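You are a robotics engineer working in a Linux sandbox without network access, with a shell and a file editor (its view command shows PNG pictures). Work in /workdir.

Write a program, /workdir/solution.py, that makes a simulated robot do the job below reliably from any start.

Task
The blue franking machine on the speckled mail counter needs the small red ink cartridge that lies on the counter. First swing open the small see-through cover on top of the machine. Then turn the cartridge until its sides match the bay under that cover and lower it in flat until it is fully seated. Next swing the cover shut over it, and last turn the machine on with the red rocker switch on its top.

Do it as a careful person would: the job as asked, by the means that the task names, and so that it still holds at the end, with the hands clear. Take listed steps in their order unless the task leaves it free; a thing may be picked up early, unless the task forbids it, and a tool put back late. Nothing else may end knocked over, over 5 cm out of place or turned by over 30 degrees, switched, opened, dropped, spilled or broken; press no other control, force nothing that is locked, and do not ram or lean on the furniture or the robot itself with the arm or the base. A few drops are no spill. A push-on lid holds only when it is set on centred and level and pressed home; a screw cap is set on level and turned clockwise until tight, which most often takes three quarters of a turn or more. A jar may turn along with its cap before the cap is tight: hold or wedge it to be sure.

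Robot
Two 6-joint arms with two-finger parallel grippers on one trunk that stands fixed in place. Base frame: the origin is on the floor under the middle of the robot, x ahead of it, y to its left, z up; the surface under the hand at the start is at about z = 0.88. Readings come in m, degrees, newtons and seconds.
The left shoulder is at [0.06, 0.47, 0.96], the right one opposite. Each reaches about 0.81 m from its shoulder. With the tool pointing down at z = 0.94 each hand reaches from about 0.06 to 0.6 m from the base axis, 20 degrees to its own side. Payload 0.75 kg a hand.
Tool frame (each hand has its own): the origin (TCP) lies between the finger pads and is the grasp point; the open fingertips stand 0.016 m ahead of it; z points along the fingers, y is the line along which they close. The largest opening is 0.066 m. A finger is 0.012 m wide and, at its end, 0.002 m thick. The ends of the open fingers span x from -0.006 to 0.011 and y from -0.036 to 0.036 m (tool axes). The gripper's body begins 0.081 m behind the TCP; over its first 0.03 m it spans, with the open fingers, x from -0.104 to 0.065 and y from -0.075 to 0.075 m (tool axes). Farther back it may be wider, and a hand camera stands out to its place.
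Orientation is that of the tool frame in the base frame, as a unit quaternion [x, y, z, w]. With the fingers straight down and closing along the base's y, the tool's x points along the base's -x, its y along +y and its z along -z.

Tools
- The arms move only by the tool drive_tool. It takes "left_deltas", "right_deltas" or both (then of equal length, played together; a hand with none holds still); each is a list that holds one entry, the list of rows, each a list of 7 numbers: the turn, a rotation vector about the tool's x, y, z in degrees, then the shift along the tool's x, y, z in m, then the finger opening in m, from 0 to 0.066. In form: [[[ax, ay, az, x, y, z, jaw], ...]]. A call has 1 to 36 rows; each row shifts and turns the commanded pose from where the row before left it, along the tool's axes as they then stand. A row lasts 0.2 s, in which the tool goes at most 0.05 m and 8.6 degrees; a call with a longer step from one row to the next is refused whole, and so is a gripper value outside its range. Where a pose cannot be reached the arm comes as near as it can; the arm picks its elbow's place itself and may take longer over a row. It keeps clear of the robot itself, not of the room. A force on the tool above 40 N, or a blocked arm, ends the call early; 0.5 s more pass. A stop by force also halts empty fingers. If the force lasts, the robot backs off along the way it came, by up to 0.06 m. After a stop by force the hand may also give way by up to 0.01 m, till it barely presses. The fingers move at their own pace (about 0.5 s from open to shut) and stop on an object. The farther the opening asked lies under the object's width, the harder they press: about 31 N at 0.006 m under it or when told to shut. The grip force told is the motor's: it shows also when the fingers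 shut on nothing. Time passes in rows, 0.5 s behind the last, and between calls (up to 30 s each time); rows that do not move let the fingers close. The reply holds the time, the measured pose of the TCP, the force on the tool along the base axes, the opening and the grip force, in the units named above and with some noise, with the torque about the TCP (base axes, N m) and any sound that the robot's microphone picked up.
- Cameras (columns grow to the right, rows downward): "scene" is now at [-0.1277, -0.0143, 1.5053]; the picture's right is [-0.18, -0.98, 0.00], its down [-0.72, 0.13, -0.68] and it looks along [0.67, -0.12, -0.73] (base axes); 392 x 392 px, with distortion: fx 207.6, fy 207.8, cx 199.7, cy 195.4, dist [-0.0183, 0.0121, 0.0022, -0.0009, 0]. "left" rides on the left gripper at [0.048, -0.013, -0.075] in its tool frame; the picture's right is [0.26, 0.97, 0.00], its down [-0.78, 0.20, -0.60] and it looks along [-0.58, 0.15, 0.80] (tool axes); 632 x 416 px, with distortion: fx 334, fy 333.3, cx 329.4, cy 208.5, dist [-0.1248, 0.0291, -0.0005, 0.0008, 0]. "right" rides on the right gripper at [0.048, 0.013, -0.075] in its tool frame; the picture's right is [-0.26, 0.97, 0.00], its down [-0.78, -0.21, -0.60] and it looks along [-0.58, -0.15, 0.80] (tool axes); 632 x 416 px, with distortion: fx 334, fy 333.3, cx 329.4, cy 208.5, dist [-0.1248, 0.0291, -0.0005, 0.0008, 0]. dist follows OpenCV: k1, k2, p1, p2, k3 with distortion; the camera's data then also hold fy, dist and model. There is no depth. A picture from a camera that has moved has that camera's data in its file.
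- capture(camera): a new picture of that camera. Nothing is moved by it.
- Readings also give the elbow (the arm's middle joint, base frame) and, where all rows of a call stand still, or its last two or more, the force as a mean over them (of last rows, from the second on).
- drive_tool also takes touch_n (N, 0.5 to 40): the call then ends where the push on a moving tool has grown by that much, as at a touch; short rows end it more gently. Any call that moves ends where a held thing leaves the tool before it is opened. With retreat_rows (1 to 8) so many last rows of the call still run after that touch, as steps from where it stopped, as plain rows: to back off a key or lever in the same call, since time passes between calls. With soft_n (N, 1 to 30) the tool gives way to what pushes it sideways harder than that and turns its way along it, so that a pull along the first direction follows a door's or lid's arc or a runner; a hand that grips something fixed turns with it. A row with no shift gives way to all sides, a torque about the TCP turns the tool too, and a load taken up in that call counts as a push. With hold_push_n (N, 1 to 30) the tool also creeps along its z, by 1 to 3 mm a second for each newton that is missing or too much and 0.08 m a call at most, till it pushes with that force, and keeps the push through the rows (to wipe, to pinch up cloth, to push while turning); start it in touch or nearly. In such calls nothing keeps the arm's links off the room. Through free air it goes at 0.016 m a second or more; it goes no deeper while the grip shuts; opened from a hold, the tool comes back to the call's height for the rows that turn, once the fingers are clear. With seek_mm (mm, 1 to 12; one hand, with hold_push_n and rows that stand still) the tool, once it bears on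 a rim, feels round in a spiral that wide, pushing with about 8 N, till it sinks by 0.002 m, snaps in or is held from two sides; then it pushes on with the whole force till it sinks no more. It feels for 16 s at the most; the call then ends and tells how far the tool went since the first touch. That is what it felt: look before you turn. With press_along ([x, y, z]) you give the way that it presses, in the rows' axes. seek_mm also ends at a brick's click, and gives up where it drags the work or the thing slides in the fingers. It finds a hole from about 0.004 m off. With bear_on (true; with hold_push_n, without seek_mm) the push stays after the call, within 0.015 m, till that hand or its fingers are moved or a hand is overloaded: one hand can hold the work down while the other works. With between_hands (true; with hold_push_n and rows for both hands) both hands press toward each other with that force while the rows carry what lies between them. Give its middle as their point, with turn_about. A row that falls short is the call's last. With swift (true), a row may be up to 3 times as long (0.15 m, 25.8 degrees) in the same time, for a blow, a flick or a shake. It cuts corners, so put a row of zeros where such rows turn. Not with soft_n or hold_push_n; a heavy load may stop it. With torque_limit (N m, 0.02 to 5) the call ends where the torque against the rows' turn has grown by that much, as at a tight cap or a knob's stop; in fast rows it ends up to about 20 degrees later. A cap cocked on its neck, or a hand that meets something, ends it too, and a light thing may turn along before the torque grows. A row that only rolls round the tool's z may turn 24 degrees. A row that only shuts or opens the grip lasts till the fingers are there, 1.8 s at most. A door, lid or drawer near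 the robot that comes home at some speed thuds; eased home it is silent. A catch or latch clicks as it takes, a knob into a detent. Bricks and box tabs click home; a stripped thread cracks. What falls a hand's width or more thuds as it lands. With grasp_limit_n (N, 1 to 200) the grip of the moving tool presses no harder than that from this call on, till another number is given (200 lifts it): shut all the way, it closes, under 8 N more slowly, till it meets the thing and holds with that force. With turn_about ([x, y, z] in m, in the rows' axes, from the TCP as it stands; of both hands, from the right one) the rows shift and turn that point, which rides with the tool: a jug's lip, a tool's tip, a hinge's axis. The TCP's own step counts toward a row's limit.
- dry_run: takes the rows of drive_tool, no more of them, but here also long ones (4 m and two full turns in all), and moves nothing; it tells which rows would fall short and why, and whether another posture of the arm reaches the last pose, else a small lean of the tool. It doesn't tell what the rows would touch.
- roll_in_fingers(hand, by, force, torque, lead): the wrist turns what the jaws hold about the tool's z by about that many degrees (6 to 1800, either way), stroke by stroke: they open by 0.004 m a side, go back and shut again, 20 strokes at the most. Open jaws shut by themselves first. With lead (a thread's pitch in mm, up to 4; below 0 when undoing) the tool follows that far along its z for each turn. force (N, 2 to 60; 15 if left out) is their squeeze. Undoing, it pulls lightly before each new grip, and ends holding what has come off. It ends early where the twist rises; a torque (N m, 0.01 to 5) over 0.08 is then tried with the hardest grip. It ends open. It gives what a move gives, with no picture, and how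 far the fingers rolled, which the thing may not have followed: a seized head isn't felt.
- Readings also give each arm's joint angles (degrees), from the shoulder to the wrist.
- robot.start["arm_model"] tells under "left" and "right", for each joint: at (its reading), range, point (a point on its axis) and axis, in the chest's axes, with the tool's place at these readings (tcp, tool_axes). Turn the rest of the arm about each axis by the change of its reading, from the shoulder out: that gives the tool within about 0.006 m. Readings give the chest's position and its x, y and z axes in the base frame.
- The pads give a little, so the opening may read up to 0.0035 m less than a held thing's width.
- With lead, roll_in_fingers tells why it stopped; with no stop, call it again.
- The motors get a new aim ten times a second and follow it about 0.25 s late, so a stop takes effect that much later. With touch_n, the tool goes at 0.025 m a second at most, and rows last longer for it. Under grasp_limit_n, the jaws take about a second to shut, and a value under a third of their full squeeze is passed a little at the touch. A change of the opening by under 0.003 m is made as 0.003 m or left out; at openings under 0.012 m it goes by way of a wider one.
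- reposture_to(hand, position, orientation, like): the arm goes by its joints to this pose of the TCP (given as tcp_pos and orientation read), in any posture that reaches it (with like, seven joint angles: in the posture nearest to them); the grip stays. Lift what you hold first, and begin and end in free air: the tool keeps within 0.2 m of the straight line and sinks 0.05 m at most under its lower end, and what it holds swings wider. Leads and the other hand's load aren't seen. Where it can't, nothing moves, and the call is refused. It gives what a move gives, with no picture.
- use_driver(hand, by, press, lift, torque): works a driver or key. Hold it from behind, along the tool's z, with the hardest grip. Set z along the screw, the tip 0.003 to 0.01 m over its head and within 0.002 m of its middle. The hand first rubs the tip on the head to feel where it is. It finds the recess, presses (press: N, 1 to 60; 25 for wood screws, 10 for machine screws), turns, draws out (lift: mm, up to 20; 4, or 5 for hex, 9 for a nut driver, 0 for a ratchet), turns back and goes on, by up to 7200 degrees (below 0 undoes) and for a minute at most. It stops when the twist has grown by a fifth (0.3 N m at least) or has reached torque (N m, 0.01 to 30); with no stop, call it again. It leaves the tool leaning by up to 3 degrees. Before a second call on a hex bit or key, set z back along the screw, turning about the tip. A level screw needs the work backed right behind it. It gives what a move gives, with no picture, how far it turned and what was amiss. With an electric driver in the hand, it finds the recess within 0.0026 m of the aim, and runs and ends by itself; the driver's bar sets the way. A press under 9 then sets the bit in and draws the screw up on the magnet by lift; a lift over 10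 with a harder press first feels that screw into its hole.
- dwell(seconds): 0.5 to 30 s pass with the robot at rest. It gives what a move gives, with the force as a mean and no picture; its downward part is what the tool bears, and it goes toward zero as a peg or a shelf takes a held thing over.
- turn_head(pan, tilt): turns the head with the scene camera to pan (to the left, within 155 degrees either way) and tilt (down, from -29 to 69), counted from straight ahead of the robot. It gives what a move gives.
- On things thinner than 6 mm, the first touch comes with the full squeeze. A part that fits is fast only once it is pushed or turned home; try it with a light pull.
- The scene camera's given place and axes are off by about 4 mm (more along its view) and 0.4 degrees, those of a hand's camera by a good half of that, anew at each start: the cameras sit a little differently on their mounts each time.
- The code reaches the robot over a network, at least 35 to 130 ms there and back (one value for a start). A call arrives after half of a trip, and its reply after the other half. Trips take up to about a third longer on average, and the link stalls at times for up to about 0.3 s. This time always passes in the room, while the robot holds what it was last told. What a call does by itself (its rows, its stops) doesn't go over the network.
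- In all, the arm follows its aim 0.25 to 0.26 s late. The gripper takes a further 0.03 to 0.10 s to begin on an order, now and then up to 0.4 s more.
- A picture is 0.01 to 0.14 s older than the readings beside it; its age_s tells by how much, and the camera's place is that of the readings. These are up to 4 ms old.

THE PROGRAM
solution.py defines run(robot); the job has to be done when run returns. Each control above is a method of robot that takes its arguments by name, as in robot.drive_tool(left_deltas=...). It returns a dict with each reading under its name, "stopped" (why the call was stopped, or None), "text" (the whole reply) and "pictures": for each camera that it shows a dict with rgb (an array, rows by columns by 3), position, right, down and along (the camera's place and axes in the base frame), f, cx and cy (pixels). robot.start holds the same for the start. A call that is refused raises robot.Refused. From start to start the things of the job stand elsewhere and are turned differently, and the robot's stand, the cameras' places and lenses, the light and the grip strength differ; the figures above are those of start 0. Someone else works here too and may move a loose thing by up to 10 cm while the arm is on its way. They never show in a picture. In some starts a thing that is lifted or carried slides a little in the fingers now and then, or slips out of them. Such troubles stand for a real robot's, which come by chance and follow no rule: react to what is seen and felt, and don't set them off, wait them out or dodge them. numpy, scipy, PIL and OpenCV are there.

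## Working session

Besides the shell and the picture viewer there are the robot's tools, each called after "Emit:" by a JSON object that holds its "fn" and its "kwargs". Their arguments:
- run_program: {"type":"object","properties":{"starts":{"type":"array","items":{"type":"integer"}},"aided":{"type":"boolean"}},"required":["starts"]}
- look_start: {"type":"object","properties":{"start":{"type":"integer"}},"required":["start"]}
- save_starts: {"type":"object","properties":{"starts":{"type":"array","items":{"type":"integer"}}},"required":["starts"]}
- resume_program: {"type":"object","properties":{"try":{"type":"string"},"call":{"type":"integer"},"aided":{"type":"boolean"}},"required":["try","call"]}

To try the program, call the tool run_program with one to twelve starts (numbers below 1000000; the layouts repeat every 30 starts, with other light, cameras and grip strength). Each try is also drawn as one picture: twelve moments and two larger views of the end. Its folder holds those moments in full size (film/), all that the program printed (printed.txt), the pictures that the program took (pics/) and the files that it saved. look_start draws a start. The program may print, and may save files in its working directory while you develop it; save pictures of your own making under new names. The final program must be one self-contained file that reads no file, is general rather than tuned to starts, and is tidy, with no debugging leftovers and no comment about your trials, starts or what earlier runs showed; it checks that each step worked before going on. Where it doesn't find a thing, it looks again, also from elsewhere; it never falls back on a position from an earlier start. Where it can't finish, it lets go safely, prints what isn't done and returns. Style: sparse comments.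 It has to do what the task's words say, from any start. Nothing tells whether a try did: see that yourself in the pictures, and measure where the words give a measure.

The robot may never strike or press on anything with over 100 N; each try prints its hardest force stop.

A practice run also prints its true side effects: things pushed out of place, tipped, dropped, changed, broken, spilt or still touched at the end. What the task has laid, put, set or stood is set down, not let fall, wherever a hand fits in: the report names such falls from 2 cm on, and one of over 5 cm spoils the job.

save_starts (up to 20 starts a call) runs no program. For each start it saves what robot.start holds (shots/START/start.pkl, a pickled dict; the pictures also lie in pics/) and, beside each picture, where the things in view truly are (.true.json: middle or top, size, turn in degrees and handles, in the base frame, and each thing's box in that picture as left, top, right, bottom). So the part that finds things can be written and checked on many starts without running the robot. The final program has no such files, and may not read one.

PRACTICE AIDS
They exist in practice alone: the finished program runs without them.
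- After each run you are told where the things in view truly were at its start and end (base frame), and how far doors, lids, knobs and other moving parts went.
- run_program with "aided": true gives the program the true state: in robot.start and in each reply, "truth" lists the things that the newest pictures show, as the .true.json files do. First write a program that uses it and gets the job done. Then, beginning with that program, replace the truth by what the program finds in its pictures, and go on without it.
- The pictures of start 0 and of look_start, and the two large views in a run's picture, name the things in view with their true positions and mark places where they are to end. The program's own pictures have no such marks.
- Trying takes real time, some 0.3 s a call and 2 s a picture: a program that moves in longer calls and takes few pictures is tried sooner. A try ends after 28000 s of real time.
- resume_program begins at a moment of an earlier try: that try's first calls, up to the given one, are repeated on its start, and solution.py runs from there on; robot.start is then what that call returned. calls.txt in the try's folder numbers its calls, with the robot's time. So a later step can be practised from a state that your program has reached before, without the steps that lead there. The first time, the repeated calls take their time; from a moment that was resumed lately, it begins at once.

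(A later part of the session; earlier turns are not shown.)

View /workdir/dev/m.png

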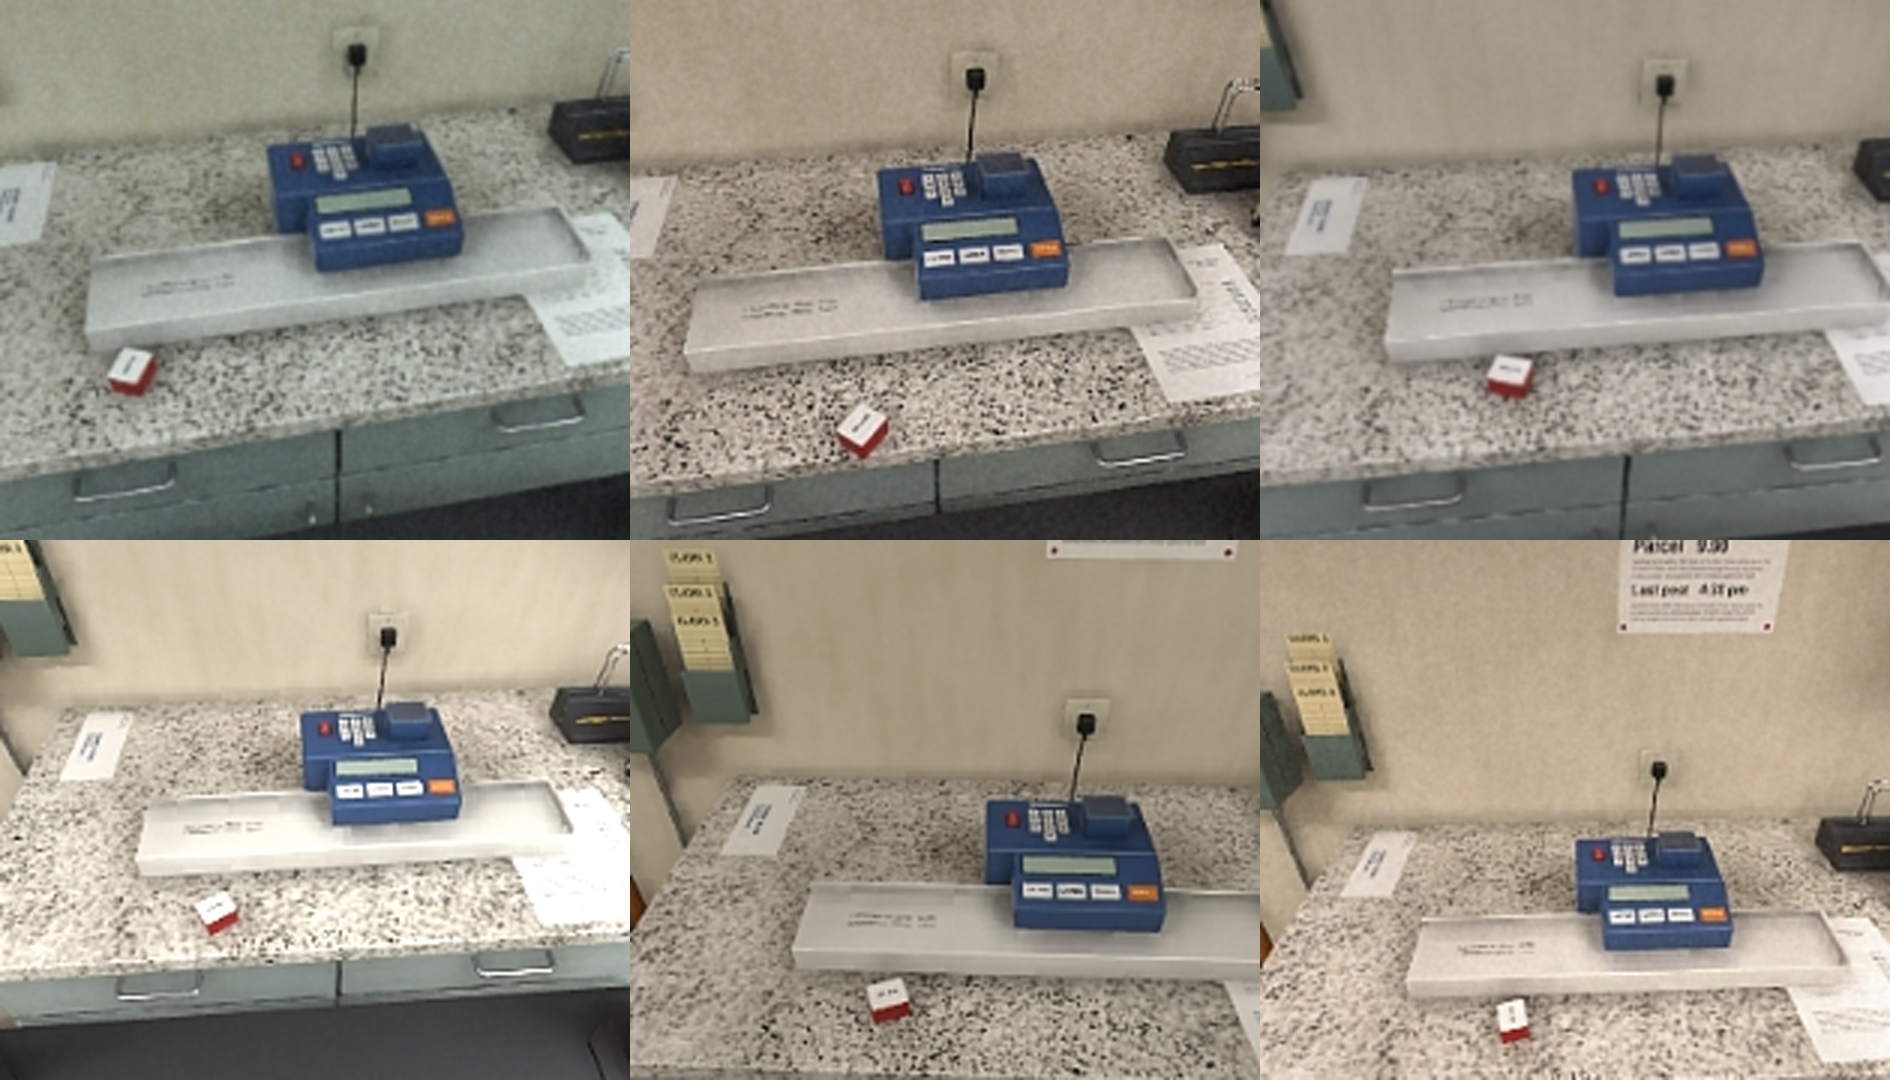

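```bash
cd /workdir; python3 - <<'E'
import json,pickle
import numpy as np
seen={}
for s in range(30):
    th={}
    for c in ('scene','left','right'):
        for t in json.load(open(f'shots/{s}/pics/000_{c}.true.json'))['things']:
            th[t['name']]=t
    b=np.array(th['franker ink bay']['top'])
    for n,t in th.items():
        if n not in seen:
            seen[n]=1
            c=t.get('centre',t.get('top'))
            print(s,n,np.round(np.array(c)-[b[0],b[1],0],4),{k:v for k,v in t.items() if k not in('name','box','own_corners')})
for s in range(30):
    d=pickle.load(open(f'shots/{s}/start.pkl','rb'))
    p=d['pictures']
    print(s,d['left_tcp_pos'],d['right_tcp_pos'],p['scene']['position'],p['scene']['f'],p['left']['f'],p['right']['f'],p['left']['position'],p['right']['position'],p['left']['dist'],p['left']['cx'],p['left']['cy'])
E
```

```text
0 franker ink cover [-0.004  0.     1.058] {'centre': [0.602, -0.23, 1.058], 'handles': [[0.573, -0.23, 1.058]], 'moves': 'turns', 'axis': [0.0, 1.0, 0.0], 'pivot': [0.632, -0.1, 1.058], 'now': -0.0, 'shut_open': [0.0, 100.0]}
0 franker ink cartridge [-0.221  0.375  0.896] {'centre': [0.385, 0.145, 0.896], 'size': [0.048, 0.04, 0.033], 'yaw': -24.0, 'tilt': 0, 'foot_top_z': [0.88, 0.913]}
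0 franker ink bay [0.    0.    1.019] {'top': [0.606, -0.23, 1.019], 'size': [0.054, 0.046], 'yaw': -90.0}
0 tax notice [-0.156 -0.27   0.88 ] {'centre': [0.45, -0.5, 0.88], 'corners': [[0.307, -0.397, 0.881], [0.315, -0.613, 0.881], [0.593, -0.603, 0.88], [0.586, -0.387, 0.88]], 'top_z': 0.881, 'lies_open': 1.0}
0 franking machine refill key [-0.112 -0.04   0.991] {'centre': [0.494, -0.27, 0.991], 'handles': [[0.493, -0.27, 0.995]], 'moves': 'slides', 'axis': [0.38, 0.0, -0.92], 'now': -0.0, 'shut_open': [0.0, 0.002]}
0 franking machine priority key [-0.112  0.01   0.991] {'centre': [0.494, -0.22, 0.991], 'handles': [[0.493, -0.22, 0.995]], 'moves': 'slides', 'axis': [0.38, 0.0, -0.92], 'now': -0.0, 'shut_open': [0.0, 0.002]}
0 franking machine large key [-0.112  0.055  0.991] {'centre': [0.494, -0.175, 0.991], 'handles': [[0.493, -0.175, 0.995]], 'moves': 'slides', 'axis': [0.38, 0.0, -0.92], 'now': -0.0, 'shut_open': [0.0, 0.002]}
0 franking machine letter key [-0.112  0.1    0.991] {'centre': [0.494, -0.13, 0.991], 'handles': [[0.493, -0.13, 0.995]], 'moves': 'slides', 'axis': [0.38, 0.0, -0.92], 'now': -0.0, 'shut_open': [0.0, 0.002]}
0 outgoing post tray [-0.176 -0.58   0.905] {'centre': [0.43, -0.81, 0.905], 'size': [0.27, 0.14, 0.05], 'yaw': -90.0, 'tilt': 0, 'foot_top_z': [0.88, 0.93]}
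1 annual accounts [-0.025 -0.58   0.998] {'centre': [0.53, -0.76, 0.998], 'size': [0.285, 0.011, 0.22], 'yaw': -90.0, 'tilt': 0, 'foot_top_z': [0.888, 1.108]}
1 audit report [ 0.017 -0.58   0.998] {'centre': [0.572, -0.76, 0.998], 'size': [0.285, 0.011, 0.22], 'yaw': -90.0, 'tilt': 0, 'foot_top_z': [0.888, 1.108]}
6 report cooling rack [ 0.004 -0.58   0.935] {'centre': [0.56, -0.66, 0.935], 'size': [0.24, 0.11, 0.11], 'yaw': -90.0, 'tilt': 0, 'foot_top_z': [0.88, 0.99]}
10 franking machine nine key [-0.007  0.058  1.017] {'centre': [0.549, -0.222, 1.017], 'handles': [[0.549, -0.222, 1.02]], 'moves': 'slides', 'axis': [0.0, 0.0, -1.0], 'now': -0.0, 'shut_open': [0.0, 0.002]}
10 franking machine zero key [-0.026  0.078  1.017] {'centre': [0.53, -0.202, 1.017], 'handles': [[0.53, -0.202, 1.02]], 'moves': 'slides', 'axis': [0.0, 0.0, -1.0], 'now': -0.0, 'shut_open': [0.0, 0.002]}
10 franking machine six key [0.012 0.058 1.017] {'centre': [0.568, -0.222, 1.017], 'handles': [[0.568, -0.222, 1.02]], 'moves': 'slides', 'axis': [0.0, 0.0, -1.0], 'now': -0.0, 'shut_open': [0.0, 0.002]}
10 franking machine eight key [-0.007  0.078  1.017] {'centre': [0.549, -0.202, 1.017], 'handles': [[0.549, -0.202, 1.02]], 'moves': 'slides', 'axis': [0.0, 0.0, -1.0], 'now': -0.0, 'shut_open': [0.0, 0.002]}
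10 franking machine [-0.048  0.09   0.968] {'centre': [0.508, -0.19, 0.968], 'size': [0.68, 0.245, 0.175], 'yaw': -90.0, 'tilt': 0, 'foot_top_z': [0.88, 1.055]}
10 franking machine five key [0.012 0.078 1.017] {'centre': [0.568, -0.202, 1.017], 'handles': [[0.568, -0.202, 1.02]], 'moves': 'slides', 'axis': [0.0, 0.0, -1.0], 'now': -0.0, 'shut_open': [0.0, 0.002]}
10 franking machine seven key [-0.007  0.098  1.017] {'centre': [0.549, -0.182, 1.017], 'handles': [[0.549, -0.182, 1.02]], 'moves': 'slides', 'axis': [0.0, 0.0, -1.0], 'now': -0.0, 'shut_open': [0.0, 0.002]}
10 franking machine two key [0.031 0.078 1.017] {'centre': [0.587, -0.202, 1.017], 'handles': [[0.587, -0.202, 1.02]], 'moves': 'slides', 'axis': [0.0, 0.0, -1.0], 'now': -0.0, 'shut_open': [0.0, 0.002]}
16 first mail drawer [-0.104  0.405  0.737] {'centre': [0.452, 0.425, 0.737], 'handles': [[0.229, 0.425, 0.795]], 'moves': 'slides', 'axis': [-1.0, 0.0, 0.0], 'now': 0.0, 'shut_open': [0.0, 0.39]}
25 franking machine power switch [0.014 0.13  1.018] {'centre': [0.67, -0.1, 1.018], 'handles': [[0.669, -0.1, 1.022]], 'moves': 'turns', 'axis': [0.0, 1.0, 0.0], 'pivot': [0.671, -0.1, 1.016], 'now': -12.0, 'shut_open': [-12.0, 12.0]}
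0 [0.3004, 0.4702, 1.1576] [0.3007, -0.4697, 1.1582] [-0.1277 -0.0143  1.5053] 207.6 334.0 334.0 [0.2529 0.4572 1.2333] [ 0.254  -0.4576  1.2336] [-0.1248  0.0291 -0.0005  0.0008  0.    ] 329.4 208.5
1 [0.3003, 0.4696, 1.1579] [0.3007, -0.4707, 1.1578] [-0.1276 -0.0118  1.505 ] 198.0 334.0 334.0 [0.2528 0.4562 1.2337] [ 0.2545 -0.4586  1.2332] [-0.1248  0.0291 -0.0005  0.0008  0.    ] 329.4 208.5
2 [0.3001, 0.4697, 1.1582] [0.3007, -0.4702, 1.1581] [-0.1254 -0.0083  1.508 ] 207.3 334.0 334.0 [0.2533 0.4574 1.2341] [ 0.2532 -0.4571  1.2332] [-0.1248  0.0291 -0.0005  0.0008  0.    ] 329.4 208.5
3 [0.3004, 0.4704, 1.1575] [0.3002, -0.4702, 1.1581] [-0.1286 -0.006   1.5025] 169.1 334.0 334.0 [0.2529 0.458  1.2333] [ 0.2528 -0.4583  1.2337] [-0.1248  0.0291 -0.0005  0.0008  0.    ] 329.4 208.5
4 [0.3, 0.4703, 1.1583] [0.3002, -0.4696, 1.158] [-0.1212  0.003   1.5153] 191.4 334.0 334.0 [0.2537 0.4575 1.2341] [ 0.2538 -0.4563  1.2333] [-0.1248  0.0291 -0.0005  0.0008  0.    ] 329.4 208.5
5 [0.3002, 0.47, 1.1582] [0.3006, -0.4707, 1.1581] [-0.1188 -0.0027  1.521 ] 167.4 334.0 334.0 [0.2528 0.4569 1.234 ] [ 0.2541 -0.4581  1.2336] [-0.1248  0.0291 -0.0005  0.0008  0.    ] 329.4 208.5
6 [0.3004, 0.4699, 1.158] [0.3001, -0.47, 1.1584] [-0.128   0.0053  1.5033] 208.0 334.0 334.0 [0.2528 0.4566 1.2338] [ 0.2534 -0.4578  1.2338] [-0.1248  0.0291 -0.0005  0.0008  0.    ] 329.4 208.5
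7 [0.3001, 0.4696, 1.1583] [0.3003, -0.4703, 1.1588] [-0.1183  0.0141  1.5252] 167.1 334.0 334.0 [0.2525 0.4579 1.2341] [ 0.2519 -0.458   1.234 ] [-0.1248  0.0291 -0.0005  0.0008  0.    ] 329.4 208.5
8 [0.3003, 0.47, 1.1581] [0.3004, -0.4703, 1.1587] [-0.1307 -0.0023  1.4991] 162.2 334.0 334.0 [0.2537 0.4572 1.2338] [ 0.2534 -0.4572  1.2343] [-0.1248  0.0291 -0.0005  0.0008  0.    ] 329.4 208.5
9 [0.3006, 0.4699, 1.1577] [0.3005, -0.4698, 1.1586] [-0.1229 -0.0054  1.512 ] 200.2 334.0 334.0 [0.2538 0.4565 1.2336] [ 0.2539 -0.4567  1.2339] [-0.1248  0.0291 -0.0005  0.0008  0.    ] 329.4 208.5
10 [0.3006, 0.4697, 1.1583] [0.3007, -0.47, 1.1583] [-0.1261 -0.0133  1.5077] 166.1 334.0 334.0 [0.2527 0.4566 1.2342] [ 0.2537 -0.4582  1.2337] [-0.1248  0.0291 -0.0005  0.0008  0.    ] 329.4 208.5
11 [0.3004, 0.4703, 1.1583] [0.3007, -0.4699, 1.1582] [-0.1337 -0.0314  1.504 ] 167.0 334.0 334.0 [0.2525 0.4583 1.2344] [ 0.2527 -0.4578  1.2335] [-0.1248  0.0291 -0.0005  0.0008  0.    ] 329.4 208.5
12 [0.3002, 0.4699, 1.1584] [0.3004, -0.4698, 1.1581] [-0.1326 -0.034   1.5075] 170.8 334.0 334.0 [0.2528 0.4583 1.2342] [ 0.2521 -0.4577  1.2336] [-0.1248  0.0291 -0.0005  0.0008  0.    ] 329.4 208.5
13 [0.3002, 0.47, 1.1581] [0.3007, -0.4703, 1.1584] [-0.1272  0.018   1.5076] 200.3 334.0 334.0 [0.2524 0.458  1.2337] [ 0.2528 -0.4579  1.2339] [-0.1248  0.0291 -0.0005  0.0008  0.    ] 329.4 208.5
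14 [0.3008, 0.4694, 1.1581] [0.3004, -0.47, 1.1586] [-0.1241  0.0041  1.5096] 171.0 334.0 334.0 [0.2544 0.4569 1.2339] [ 0.2534 -0.4561  1.2337] [-0.1248  0.0291 -0.0005  0.0008  0.    ] 329.4 208.5
15 [0.3003, 0.4698, 1.1584] [0.3006, -0.4698, 1.1579] [-0.1245 -0.0235  1.5149] 195.5 334.0 334.0 [0.2526 0.4567 1.2339] [ 0.254  -0.458   1.2331] [-0.1248  0.0291 -0.0005  0.0008  0.    ] 329.4 208.5
16 [0.3, 0.47, 1.1578] [0.3003, -0.4705, 1.1583] [-0.1226  0.0221  1.5183] 205.3 334.0 334.0 [0.2528 0.4581 1.2334] [ 0.2524 -0.4581  1.2336] [-0.1248  0.0291 -0.0005  0.0008  0.    ] 329.4 208.5
17 [0.3003, 0.4702, 1.1583] [0.3007, -0.4695, 1.158] [-0.1218 -0.0026  1.514 ] 202.4 334.0 334.0 [0.2521 0.4578 1.2342] [ 0.253  -0.4583  1.2334] [-0.1248  0.0291 -0.0005  0.0008  0.    ] 329.4 208.5
18 [0.3003, 0.4705, 1.1583] [0.3004, -0.4701, 1.1586] [-0.1219 -0.016   1.5169] 186.6 334.0 334.0 [0.2534 0.4584 1.2338] [ 0.2526 -0.457   1.2338] [-0.1248  0.0291 -0.0005  0.0008  0.    ] 329.4 208.5
19 [0.3003, 0.4697, 1.1581] [0.3004, -0.4701, 1.1581] [-0.1261  0.0138  1.5081] 179.6 334.0 334.0 [0.2534 0.4561 1.234 ] [ 0.2542 -0.457   1.2335] [-0.1248  0.0291 -0.0005  0.0008  0.    ] 329.4 208.5
20 [0.3003, 0.4696, 1.1578] [0.3005, -0.4703, 1.158] [-1.2640e-01  2.0000e-04  1.5055e+00] 197.0 334.0 334.0 [0.2534 0.4575 1.2333] [ 0.2525 -0.4572  1.2337] [-0.1248  0.0291 -0.0005  0.0008  0.    ] 329.4 208.5
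21 [0.3, 0.4696, 1.1582] [0.3007, -0.4699, 1.1576] [-0.126  -0.0255  1.5134] 153.3 334.0 334.0 [0.2526 0.4578 1.234 ] [ 0.2528 -0.4574  1.2332] [-0.1248  0.0291 -0.0005  0.0008  0.    ] 329.4 208.5
22 [0.3004, 0.4706, 1.158] [0.3006, -0.4703, 1.1587] [-0.1188 -0.0083  1.5218] 183.5 334.0 334.0 [0.2536 0.4582 1.2337] [ 0.253  -0.4569  1.2341] [-0.1248  0.0291 -0.0005  0.0008  0.    ] 329.4 208.5
23 [0.3004, 0.4697, 1.158] [0.3006, -0.4701, 1.1578] [-0.1259 -0.0112  1.5076] 188.8 334.0 334.0 [0.253  0.4578 1.2339] [ 0.253  -0.458   1.2331] [-0.1248  0.0291 -0.0005  0.0008  0.    ] 329.4 208.5
24 [0.3006, 0.4706, 1.1577] [0.3002, -0.4695, 1.1582] [-0.1187 -0.0061  1.5215] 203.1 334.0 334.0 [0.2529 0.4571 1.2337] [ 0.254  -0.4578  1.2335] [-0.1248  0.0291 -0.0005  0.0008  0.    ] 329.4 208.5
25 [0.3006, 0.4698, 1.1575] [0.3004, -0.4704, 1.158] [-0.1275 -0.0216  1.5084] 164.7 334.0 334.0 [0.253  0.457  1.2335] [ 0.2535 -0.4577  1.2332] [-0.1248  0.0291 -0.0005  0.0008  0.    ] 329.4 208.5
26 [0.3002, 0.4703, 1.158] [0.3003, -0.47, 1.1583] [-0.1288 -0.0113  1.5029] 162.3 334.0 334.0 [0.2539 0.4577 1.2335] [ 0.2531 -0.4565  1.2335] [-0.1248  0.0291 -0.0005  0.0008  0.    ] 329.4 208.5
27 [0.2998, 0.4695, 1.1579] [0.3004, -0.4699, 1.1585] [-0.1269  0.0116  1.5061] 187.8 334.0 334.0 [0.2526 0.4561 1.2337] [ 0.2541 -0.4577  1.2338] [-0.1248  0.0291 -0.0005  0.0008  0.    ] 329.4 208.5
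28 [0.3002, 0.4701, 1.1583] [0.3007, -0.4703, 1.1582] [-0.1258 -0.0041  1.5066] 197.9 334.0 334.0 [0.2535 0.4574 1.2338] [ 0.2534 -0.4567  1.2332] [-0.1248  0.0291 -0.0005  0.0008  0.    ] 329.4 208.5
29 [0.3003, 0.4704, 1.1579] [0.3005, -0.4704, 1.1581] [-0.1234 -0.0022  1.5108] 175.4 334.0 334.0 [0.254  0.4585 1.2336] [ 0.2527 -0.4566  1.2335] [-0.1248  0.0291 -0.0005  0.0008  0.    ] 329.4 208.5
```

```bash
cd /workdir; python3 - <<'E'
import pickle,cv2,numpy as np
ims=[]
for s in range(30):
    d=pickle.load(open(f'/workdir/shots/{s}/start.pkl','rb'))
    im=d['pictures']['scene']['rgb'].copy()
    im=cv2.resize(im,(320,320),interpolation=cv2.INTER_AREA)
    cv2.putText(im,str(s),(5,300),0,1,(255,255,0),2)
    ims.append(im)
m=np.vstack([np.hstack(ims[i*6:i*6+6]) for i in range(5)])
cv2.imwrite('/workdir/dev/m.png',m[...,::-1])
E
```

```text
(no output)
```

View /workdir/dev/m.png

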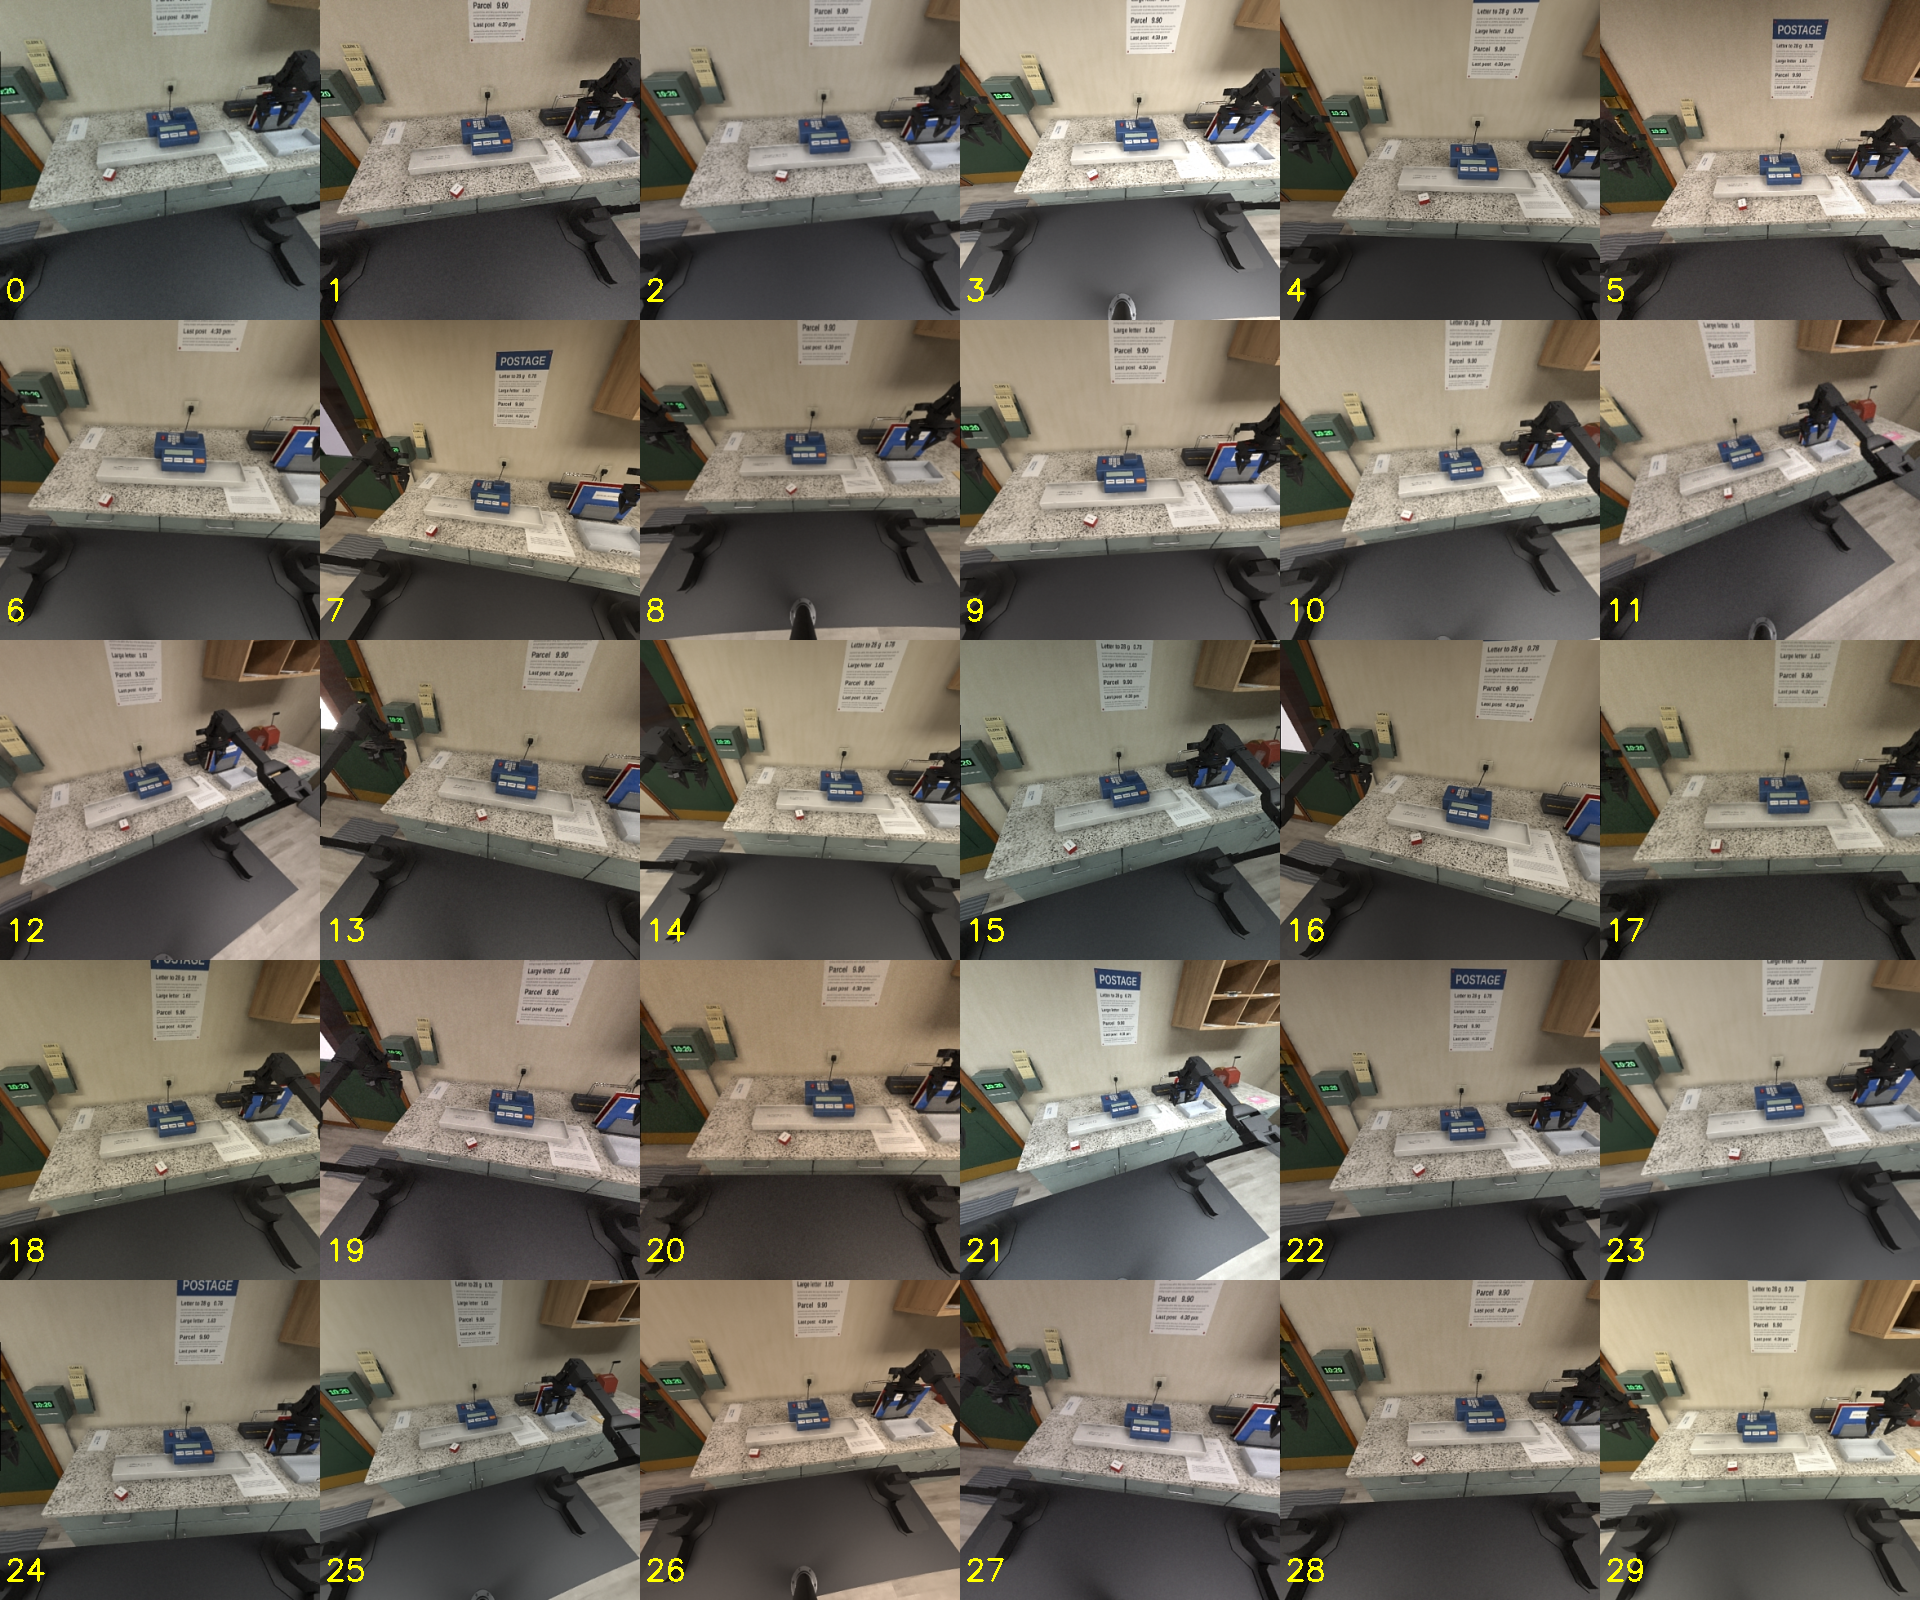

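```bash
cd /workdir; cat > dev/base0.py <<'E'
import pickle
import numpy as np
import cv2
from scipy.spatial.transform import Rotation as Rot

def rotz(d): return Rot.from_euler('z', d, degrees=True).as_matrix()
def roty(d): return Rot.from_euler('y', d, degrees=True).as_matrix()
def rotx(d): return Rot.from_euler('x', d, degrees=True).as_matrix()
def aim(az, pitch, roll=0.0):
    return rotz(az) @ roty(180 - pitch) @ rotz(roll)
SIDE = {'right': 1, 'left': -1}
L1, L2, L3, OFF = 0.3059, 0.300, 0.1997, 11.31
LO = np.array([-175, -104, 2, -175, -105, -175.]); HI = np.array([175, 70, 178, 175, 126, 175.])
def shoulder(h): return np.array([0.06, -0.47 * SIDE[h], 0.96])
def fk(h, q):
    s = SIDE[h]
    A = rotz(s * q[0])
    e = shoulder(h) + A @ roty(q[1] + OFF) @ [0, 0, L1]
    F = A @ roty(q[1] + q[2])
    w = e + F @ [0, 0, L2]
    R = F @ rotz(s * q[3]) @ roty(q[4]) @ rotz(s * q[5])
    return w + R[:, 2] * L3, R
def wrap(a): return (a + 180) % 360 - 180
def ik(h, p, R):
    s = SIDE[h]
    w = np.asarray(p) - R[:, 2] * L3 - shoulder(h)
    d = np.linalg.norm(w)
    if d > L1 + L2: return []
    yaw = np.degrees(np.arctan2(w[1], w[0]))
    tilt = np.degrees(np.arctan2(np.hypot(w[0], w[1]), w[2]))
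    a = tilt - np.degrees(np.arccos((L1**2 + d**2 - L2**2) / (2 * L1 * d)))
    b = tilt + np.degrees(np.arccos((L2**2 + d**2 - L1**2) / (2 * L2 * d)))
    M = (rotz(yaw) @ roty(b)).T @ R
    u, v, t = Rot.from_matrix(M).as_euler('ZYZ', degrees=True)
    out = []
    for uu, vv, tt in ((u, v, t), (u + 180, -v, t + 180)):
        q = np.array([s * yaw, a - OFF, b - a + OFF, wrap(s * uu), vv, wrap(s * tt)])
        if np.all(q >= LO) and np.all(q <= HI): out.append(q)
    return out
def q7(q): return [float(x) for x in (q[0], q[1], 0, q[2], q[3], q[4], q[5])]
def pose_of(r, h): return np.array(r[h + '_tcp_pos']), Rot.from_quat(r[h + '_orientation']).as_matrix()
def joints(r, h): return np.delete(np.array(r[h + '_joint angles']), 2)
def rows_to(p0, R0, p1, R1, jaw, step=0.03, turn=7.0):
    rv = Rot.from_matrix(R0.T @ R1).as_rotvec(degrees=True)
    n = int(max(1, np.ceil(np.linalg.norm(p1 - p0) / step), np.ceil(np.linalg.norm(rv) / turn)))
    rows, R = [], R0
    for i in range(n):
        rows.append([*map(float, rv / n), *map(float, R.T @ (p1 - p0) / n), float(jaw)])
        R = R @ Rot.from_rotvec(rv / n, degrees=True).as_matrix()
    return rows
E
cat > dev/exp1.py <<'E'
LOG = []
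def run(robot):
    truth = {t['name']: t for t in (robot.start['truth']['things'] if isinstance(robot.start['truth'], dict) else robot.start['truth'])}
    bay = np.array(truth['franker ink bay']['top'])
    def rep(h, p, R):
        qs = ik(h, p, R)
        print('IK', h, np.round(p, 3), [np.round(q) for q in qs])
        if not qs: return None
        q = [q for q in qs if abs(q[3]) < 120] or qs
        try:
            r = robot.reposture_to(hand=h, position=[float(x) for x in p], orientation=[float(x) for x in Rot.from_matrix(R).as_quat()], like=q7(q[0]))
        except robot.Refused as e:
            print('refused', e); return None
        pm, Rm = pose_of(r, h)
        print('  err', np.round((pm - p) * 1000, 1), np.round(Rot.from_matrix(Rm @ R.T).as_rotvec(degrees=True), 1), np.round(joints(r, h) - q[0], 1), r['stopped'], r['time'], list(r['pictures']))
        return r
    def cap(c):
        r = robot.capture(camera=c); LOG.append(r); return r
    r = rep('right', bay + [-0.08, 0, 0.13], aim(0, 50, 180))
    print(r['text'] if r else None)
    r = cap('right'); print(r['text']); print(r.keys())
    cap('scene')
    for i in range(3):
        r = robot.drive_tool(right_deltas=[[[0, 0, 0, 0, 0, 0, 0.066]]])
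        print(r['right_tcp_pos'], r['time'], list(r['pictures']))
    print(r['text'])
    rep('left', np.array([0.45, 0.12, 1.14]), aim(-70, 100, 180))
    cap('left')
    rep('right', bay + [-0.05, 0, 0.09], aim(0, 50, 180)); cap('right'); cap('left')
    rep('right', bay + [-0.04, 0.07, 0.11], aim(10, 50, 180)); cap('right')
    rep('right', bay + [-0.06, -0.05, 0.08], aim(30, 65, 180)); cap('right')
    rep('right', bay + [-0.12, 0, 0.15], aim(0, 70, 180)); cap('right')
    rep('right', bay + [-0.12, 0, 0.15], aim(0, 40, 0)); cap('right'); cap('left')
    rep('right', bay + [-0.07, 0, 0.07], aim(0, 45, 0)); cap('right'); cap('left'); cap('scene')
    r = robot.drive_tool(right_deltas=[[[0, 0, 0, 0, 0, 0, 0.0]]])
    cap('right'); cap('left')
    pickle.dump(LOG, open('log.pkl', 'wb'))
E
cat dev/base0.py dev/exp1.py > solution.py; python3 - <<'E'
import sys; sys.path.insert(0,'/workdir/dev')
from base0 import *
d=pickle.load(open('/workdir/shots/0/start.pkl','rb'))
for h in SIDE:
    p,R=fk(h,joints(d,h)); print(p,pose_of(d,h)[0],ik(h,p,R))
bay=np.array([.606,-.23,1.019])
for o,R in (([-0.08, 0, 0.13], aim(0, 50, 180)),([-0.05, 0, 0.09], aim(0, 50, 180)),([-0.04, 0.07, 0.11], aim(10, 50, 180)),([-0.06, -0.05, 0.08], aim(30, 65, 180)),([-0.12, 0, 0.15], aim(0, 40, 0))):
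    print(np.round(ik('right',bay+o,R)))
print(np.round(ik('left', np.array([0.45, 0.12, 1.14]), aim(-70, 100, 180))))
E
```

```text
[ 0.30076291 -0.46967045  1.15850345] [ 0.3007 -0.4697  1.1582] [array([ 0.00e+00, -1.92e+01,  9.07e+01,  1.00e-01,  1.09e+02,  1.00e-01])]
[0.30074462 0.47051061 1.15751314] [0.3004 0.4702 1.1576] [array([-2.000e-01, -1.920e+01,  9.090e+01,  1.000e-01,  1.089e+02,
       -2.000e-01])]
[[  37.    7.   78.  -34.   57. -134.]
 [  37.    7.   78.  146.  -57.   46.]]
[[  35.   12.   79.  -35.   50. -132.]
 [  35.   12.   79.  145.  -50.   48.]]
[[  39.   19.   64.  -27.   54. -144.]
 [  39.   19.   64.  153.  -54.   36.]]
[[  17.   -1.  106.   49.   16.  126.]
 [  17.   -1.  106. -131.  -16.  -54.]]
[[  39.    6.   71.  -25.   72.   40.]
 [  39.    6.   71.  155.  -72. -140.]]
[[  27.    8.  111.  127.   57.   46.]
 [  27.    8.  111.  -53.  -57. -134.]]
```

Emit:
{"fn": "run_program", "kwargs": {"starts": [0], "aided": true}}

```text
start 0: the program ran to its end; ended at 20 s after 27 calls; force stops 0; side effects: none; picture: runs/004_start0/film.png
truly, at the start (base frame, m): franker ink cover middle [0.602, -0.23, 1.058], turned to -0.0 degrees (shut 0.0, open 100.0); franker ink cartridge middle [0.385, 0.145, 0.896], turned -24.0 degrees; franker ink bay top [0.606, -0.23, 1.019], turned -90.0 degrees; tax notice middle [0.45, -0.5, 0.88], its own corners [[0.307, -0.397, 0.881], [0.315, -0.613, 0.881], [0.593, -0.603, 0.88], [0.586, -0.387, 0.88]], 100% lying open; franking machine refill key middle [0.494, -0.27, 0.991], slid to -0.0 (shut 0.0, open 0.002); franking machine priority key middle [0.494, -0.22, 0.991], slid to -0.0 (shut 0.0, open 0.002); franking machine large key middle [0.494, -0.175, 0.991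], slid to -0.0 (shut 0.0, open 0.002); franking machine letter key middle [0.494, -0.13, 0.991], slid to -0.0 (shut 0.0, open 0.002); outgoing post tray middle [0.43, -0.81, 0.905], turned -90.0 degrees
truly, at the end (base frame, m): franker ink cover middle [0.602, -0.23, 1.058], turned to -0.0 degrees (shut 0.0, open 100.0); franker ink cartridge middle [0.385, 0.145, 0.896], turned -24.0 degrees; franker ink bay top [0.606, -0.23, 1.019], turned -90.0 degrees; franking machine power switch middle [0.62, -0.1, 1.018], turned to -12.0 degrees (shut -12.0, open 12.0); franking machine priority key middle [0.494, -0.22, 0.991], slid to -0.0 (shut 0.0, open 0.002); franking machine nine key middle [0.599, -0.172, 1.017], slid to -0.0 (shut 0.0, open 0.002); franking machine refill key middle [0.494, -0.27, 0.991], slid to -0.0 (shut 0.0, open 0.002); franking machine zero key middle [0.58, -0.152, 1.017], slid to -0.0 (shut 0.0, open 0.002); franking machine large key middle [0.494, -0.175, 0.991], slid to -0.0 (shut 0.0, open 0.002); franking machine six key middle [0.618, -0.172, 1.017], slid to -0.0 (shut 0.0, open 0.002); franking machine eight key middle [0.599, -0.152, 1.017], slid to -0.0 (shut 0.0, open 0.002); franking machine five key middle [0.618, -0.152, 1.017], slid to -0.0 (shut 0.0, open 0.002); franking machine three key middle [0.637, -0.172, 1.017], slid to -0.0 (shut 0.0, open 0.002); franking machine seven key middle [0.599, -0.132, 1.017], slid to -0.0 (shut 0.0, open 0.002); franking machine two key middle [0.637, -0.152, 1.017], slid to -0.0 (shut 0.0, open 0.002); franking machine four key middle [0.618, -0.132, 1.017], slid to -0.0 (shut 0.0, open 0.002)
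truly, parts that move: franker ink cover turns from 0 (shut) to 100 (open) degrees: -0 at the start, -0 to -0 on the way, -0 at the end; franking machine refill key slides from 0 (shut) to 2 (open) mm: -0 at the start, -0 to -0 on the way, -0 at the end; franking machine priority key slides from 0 (shut) to 2 (open) mm: -0 at the start, -0 to -0 on the way, -0 at the end; franking machine large key slides from 0 (shut) to 2 (open) mm: -0 at the start, -0 to -0 on the way, -0 at the end; franking machine letter key slides from 0 (shut) to 2 (open) mm: -0 at the start, -0 to -0 on the way, -0 at the end; second mail drawer slides from 0 (shut) to 390 (open) mm: 0 at the start, 0 to 0 on the way, 0 at the end; franking machine power switch turns from -12 (shut) to 12 (open) degrees: -12 at the start, -12 to -12 on the way, -12 at the end; franking machine nine key slides from 0 (shut) to 2 (open) mm: -0 at the start, -0 to -0 on the way, -0 at the end
n
dict_keys(['stopped', 'text', 'taken', 'truth', 'pictures'])
[0.5247, -0.2313, 1.1409] 3.3 []
[0.5248, -0.2312, 1.141] 4.1 []
[0.5248, -0.2311, 1.1411] 4.8 []
time: 4.8
left_tcp_pos: [0.3002, 0.4703, 1.1576]
left_orientation: [0.0, 1.0, -0.001, -0.005]
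left_wrist_force: [-1.4, -0.2, -0.6]
left_mean force: [-0.86, -0.79, -1.13]
left_torque: [0.05, -0.24, 0.02]
left_width: 0.066
left_finger_force: 0.1
left_joint angles: [-0.2, -19.2, 0.0, 90.9, 0.1, 109.0, -0.2]
left_elbow: [0.0182, 0.47, 1.263]
right_tcp_pos: [0.5248, -0.2311, 1.1411]
right_orientation: [0.91, 0.0, 0.415, 0.003]
right_wrist_force: [-8.2, -6.2, -3.5]
right_mean force: [-8.43, -6.53, -3.61]
right_torque: [-0.15, 0.2, -0.19]
right_width: 0.066
right_finger_force: 0.0
right_joint angles: [37.4, 7.2, 0.0, 78.6, -33.6, 56.9, -133.5]
right_elbow: [0.1371, -0.4107, 1.2499]
right joints allow a turn about the tool's z of: [310.0, -40.0]
chest position: [0.0002, -0.0002, 0.9601]
chest axes: [[1.0, 0.0, 0.0], [0.0, 1.0, 0.0], [0.0, 0.0, 1.0]]
head pan, tilt: [-10.2, 47.0]
IK left [0.45 0.12 1.14] [array([ 27.,   8., 111., 127.,  57.,  46.]), array([  27.,    8.,  111.,  -53.,  -57., -134.])]
refused it found no way there; nothing moved
IK right [ 0.556 -0.23   1.109] [array([  35.,   12.,   79.,  -35.,   50., -132.]), array([ 35.,  12.,  79., 145., -50.,  48.])]
  err [-1.1  1.2 -3.2] [-0.   0.7  0.1] [ 0.1  0.3 -0.2  0.5  0.4 -0.5] None 6.0 []
IK right [ 0.566 -0.16   1.129] [array([  39.,   19.,   64.,  -27.,   54., -144.]), array([ 39.,  19.,  64., 153., -54.,  36.])]
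  err [-0.1 -1.6 -9.7] [-0.6  1.1 -0.2] [-0.2  0.4  0.7  0.1  0.2  0.1] None 7.1 []
IK right [ 0.546 -0.28   1.099] [array([ 17.,  -1., 106.,  49.,  16., 126.]), array([  17.,   -1.,  106., -131.,  -16.,  -54.])]
  err [  3.5   2.9 -19.5] [-1.   2.   0.7] [ 0.1  2.2 -0.1 -0.1  0.4 -0.5] None 11.4 []
IK right [ 0.486 -0.23   1.169] [array([  45.,   -4.,   99.,  -67.,   46., -103.]), array([ 45.,  -4.,  99., 113., -46.,  77.])]
  err [  4.4   3.5 -21.9] [-1.1  2.  -0.4] [-0.1  2.   0.6  0.2 -0.   0.5] None 15.1 []
IK right [ 0.486 -0.23   1.169] [array([ 39.,   6.,  71., -25.,  72.,  40.]), array([  39.,    6.,   71.,  155.,  -72., -140.])]
  err [-0.9  0.4 -7.1] [-0.7  0.6  0.3] [ 0.1  0.2  1.  -0.1 -0.2 -0.2] None 17.7 []
IK right [ 0.536 -0.23   1.089] [array([ 36.,  10.,  83., -31.,  53.,  47.]), array([  36.,   10.,   83.,  149.,  -53., -133.])]
  err [-1.6  1.5 -3.1] [-0.3  0.6  0.2] [ 0.2  0.3 -0.   0.5  0.3 -0.4] None 19.0 []
```

```bash
cd /workdir; ls runs/004_start0 runs/004_start0/pics runs/004_start0/film; head -c 1800 runs/004_start0/printed.txt | tail -c 900; cat runs/004_start0/calls.txt | head -8; cat > dev/sheet.py <<'E'
import sys,cv2,numpy as np
def sheet(files,out='/workdir/dev/m.png',cols=3,size=(632,416)):
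    ims=[]
    for f in files:
        im=cv2.imread(f) if isinstance(f,str) else f
        s=min(size[0]/im.shape[1],size[1]/im.shape[0])
        if abs(s-1)>1e-6: im=cv2.resize(im,None,fx=s,fy=s,interpolation=cv2.INTER_AREA if s<1 else cv2.INTER_CUBIC)
        c=np.zeros((size[1],size[0],3),np.uint8); c[:im.shape[0],:im.shape[1]]=im[:size[1],:size[0]]
        if isinstance(f,str): cv2.putText(c,f.split('/')[-1][:-4],(4,14),0,0.5,(0,255,255),1)
        ims.append(c)
    while len(ims)%cols: ims.append(np.zeros_like(ims[0]))
    cv2.imwrite(out,np.vstack([np.hstack(ims[i:i+cols]) for i in range(0,len(ims),cols)]))
if __name__=='__main__':
    sheet(sys.argv[2:],cols=int(sys.argv[1]))
E
python3 dev/sheet.py 3 $(ls runs/004_start0/pics/*right.png | tail -8) $(ls runs/004_start0/pics/*scene.png | tail -1)
```

```text
runs/004_start0:
calls.txt
film
film.png
log.pkl
pics
printed.txt
solution.py

runs/004_start0/film:
00_0s.png
01_0s.png
02_3s.png
03_3s.png
04_11s.png
05_11s.png
06_18s.png
07_18s.png
08_19s.png
09_19s.png
10_20s.png
11_20s.png

runs/004_start0/pics:
000_left.json
000_left.png
000_right.json
000_right.png
000_scene.json
000_scene.png
002_right.json
002_right.png
003_scene.json
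003_scene.png
008_left.json
008_left.png
010_right.json
010_right.png
011_left.json
011_left.png
013_right.json
013_right.png
016_right.json
016_right.png
018_right.json
018_right.png
021_right.json
021_right.png
022_left.json
022_left.png
024_right.json
024_right.png
025_left.json
025_left.png
026_scene.json
026_scene.png
028_right.json
028_right.png
029_left.json
029_left.png
 1.0, 0.0], [0.0, 0.0, 1.0]]
head pan, tilt: [-10.2, 47.0]
taken
dict_keys(['stopped', 'text', 'taken', 'truth', 'pictures'])
[0.5247, -0.2313, 1.1409] 3.3 []
[0.5248, -0.2312, 1.141] 4.1 []
[0.5248, -0.2311, 1.1411] 4.8 []
time: 4.8
left_tcp_pos: [0.3002, 0.4703, 1.1576]
left_orientation: [0.0, 1.0, -0.001, -0.005]
left_wrist_force: [-1.4, -0.2, -0.6]
left_mean force: [-0.86, -0.79, -1.13]
left_torque: [0.05, -0.24, 0.02]
left_width: 0.066
left_finger_force: 0.1
left_joint angles: [-0.2, -19.2, 0.0, 90.9, 0.1, 109.0, -0.2]
left_elbow: [0.0182, 0.47, 1.263]
right_tcp_pos: [0.5248, -0.2311, 1.1411]
right_orientation: [0.91, 0.0, 0.415, 0.003]
right_wrist_force: [-8.2, -6.2, -3.5]
right_mean force: [-8.43, -6.53, -3.61]
right_torque: [-0.15, 0.2, -0.19]
right_width: 0.066
right_finger_force: 0.0
right_joint angles: [37.4, 7.2, 0.0, 78.6, -33.6, 56.9, -133.5]
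right_elbow: [0.1371, -0.4107, 1 2.5 s reposture_to
2 2.5 s capture
3 2.6 s capture
4 3.3 s drive_tool
5 4.1 s drive_tool
6 4.8 s drive_tool
7 5.1 s capture
8 6.0 s reposture_to
```

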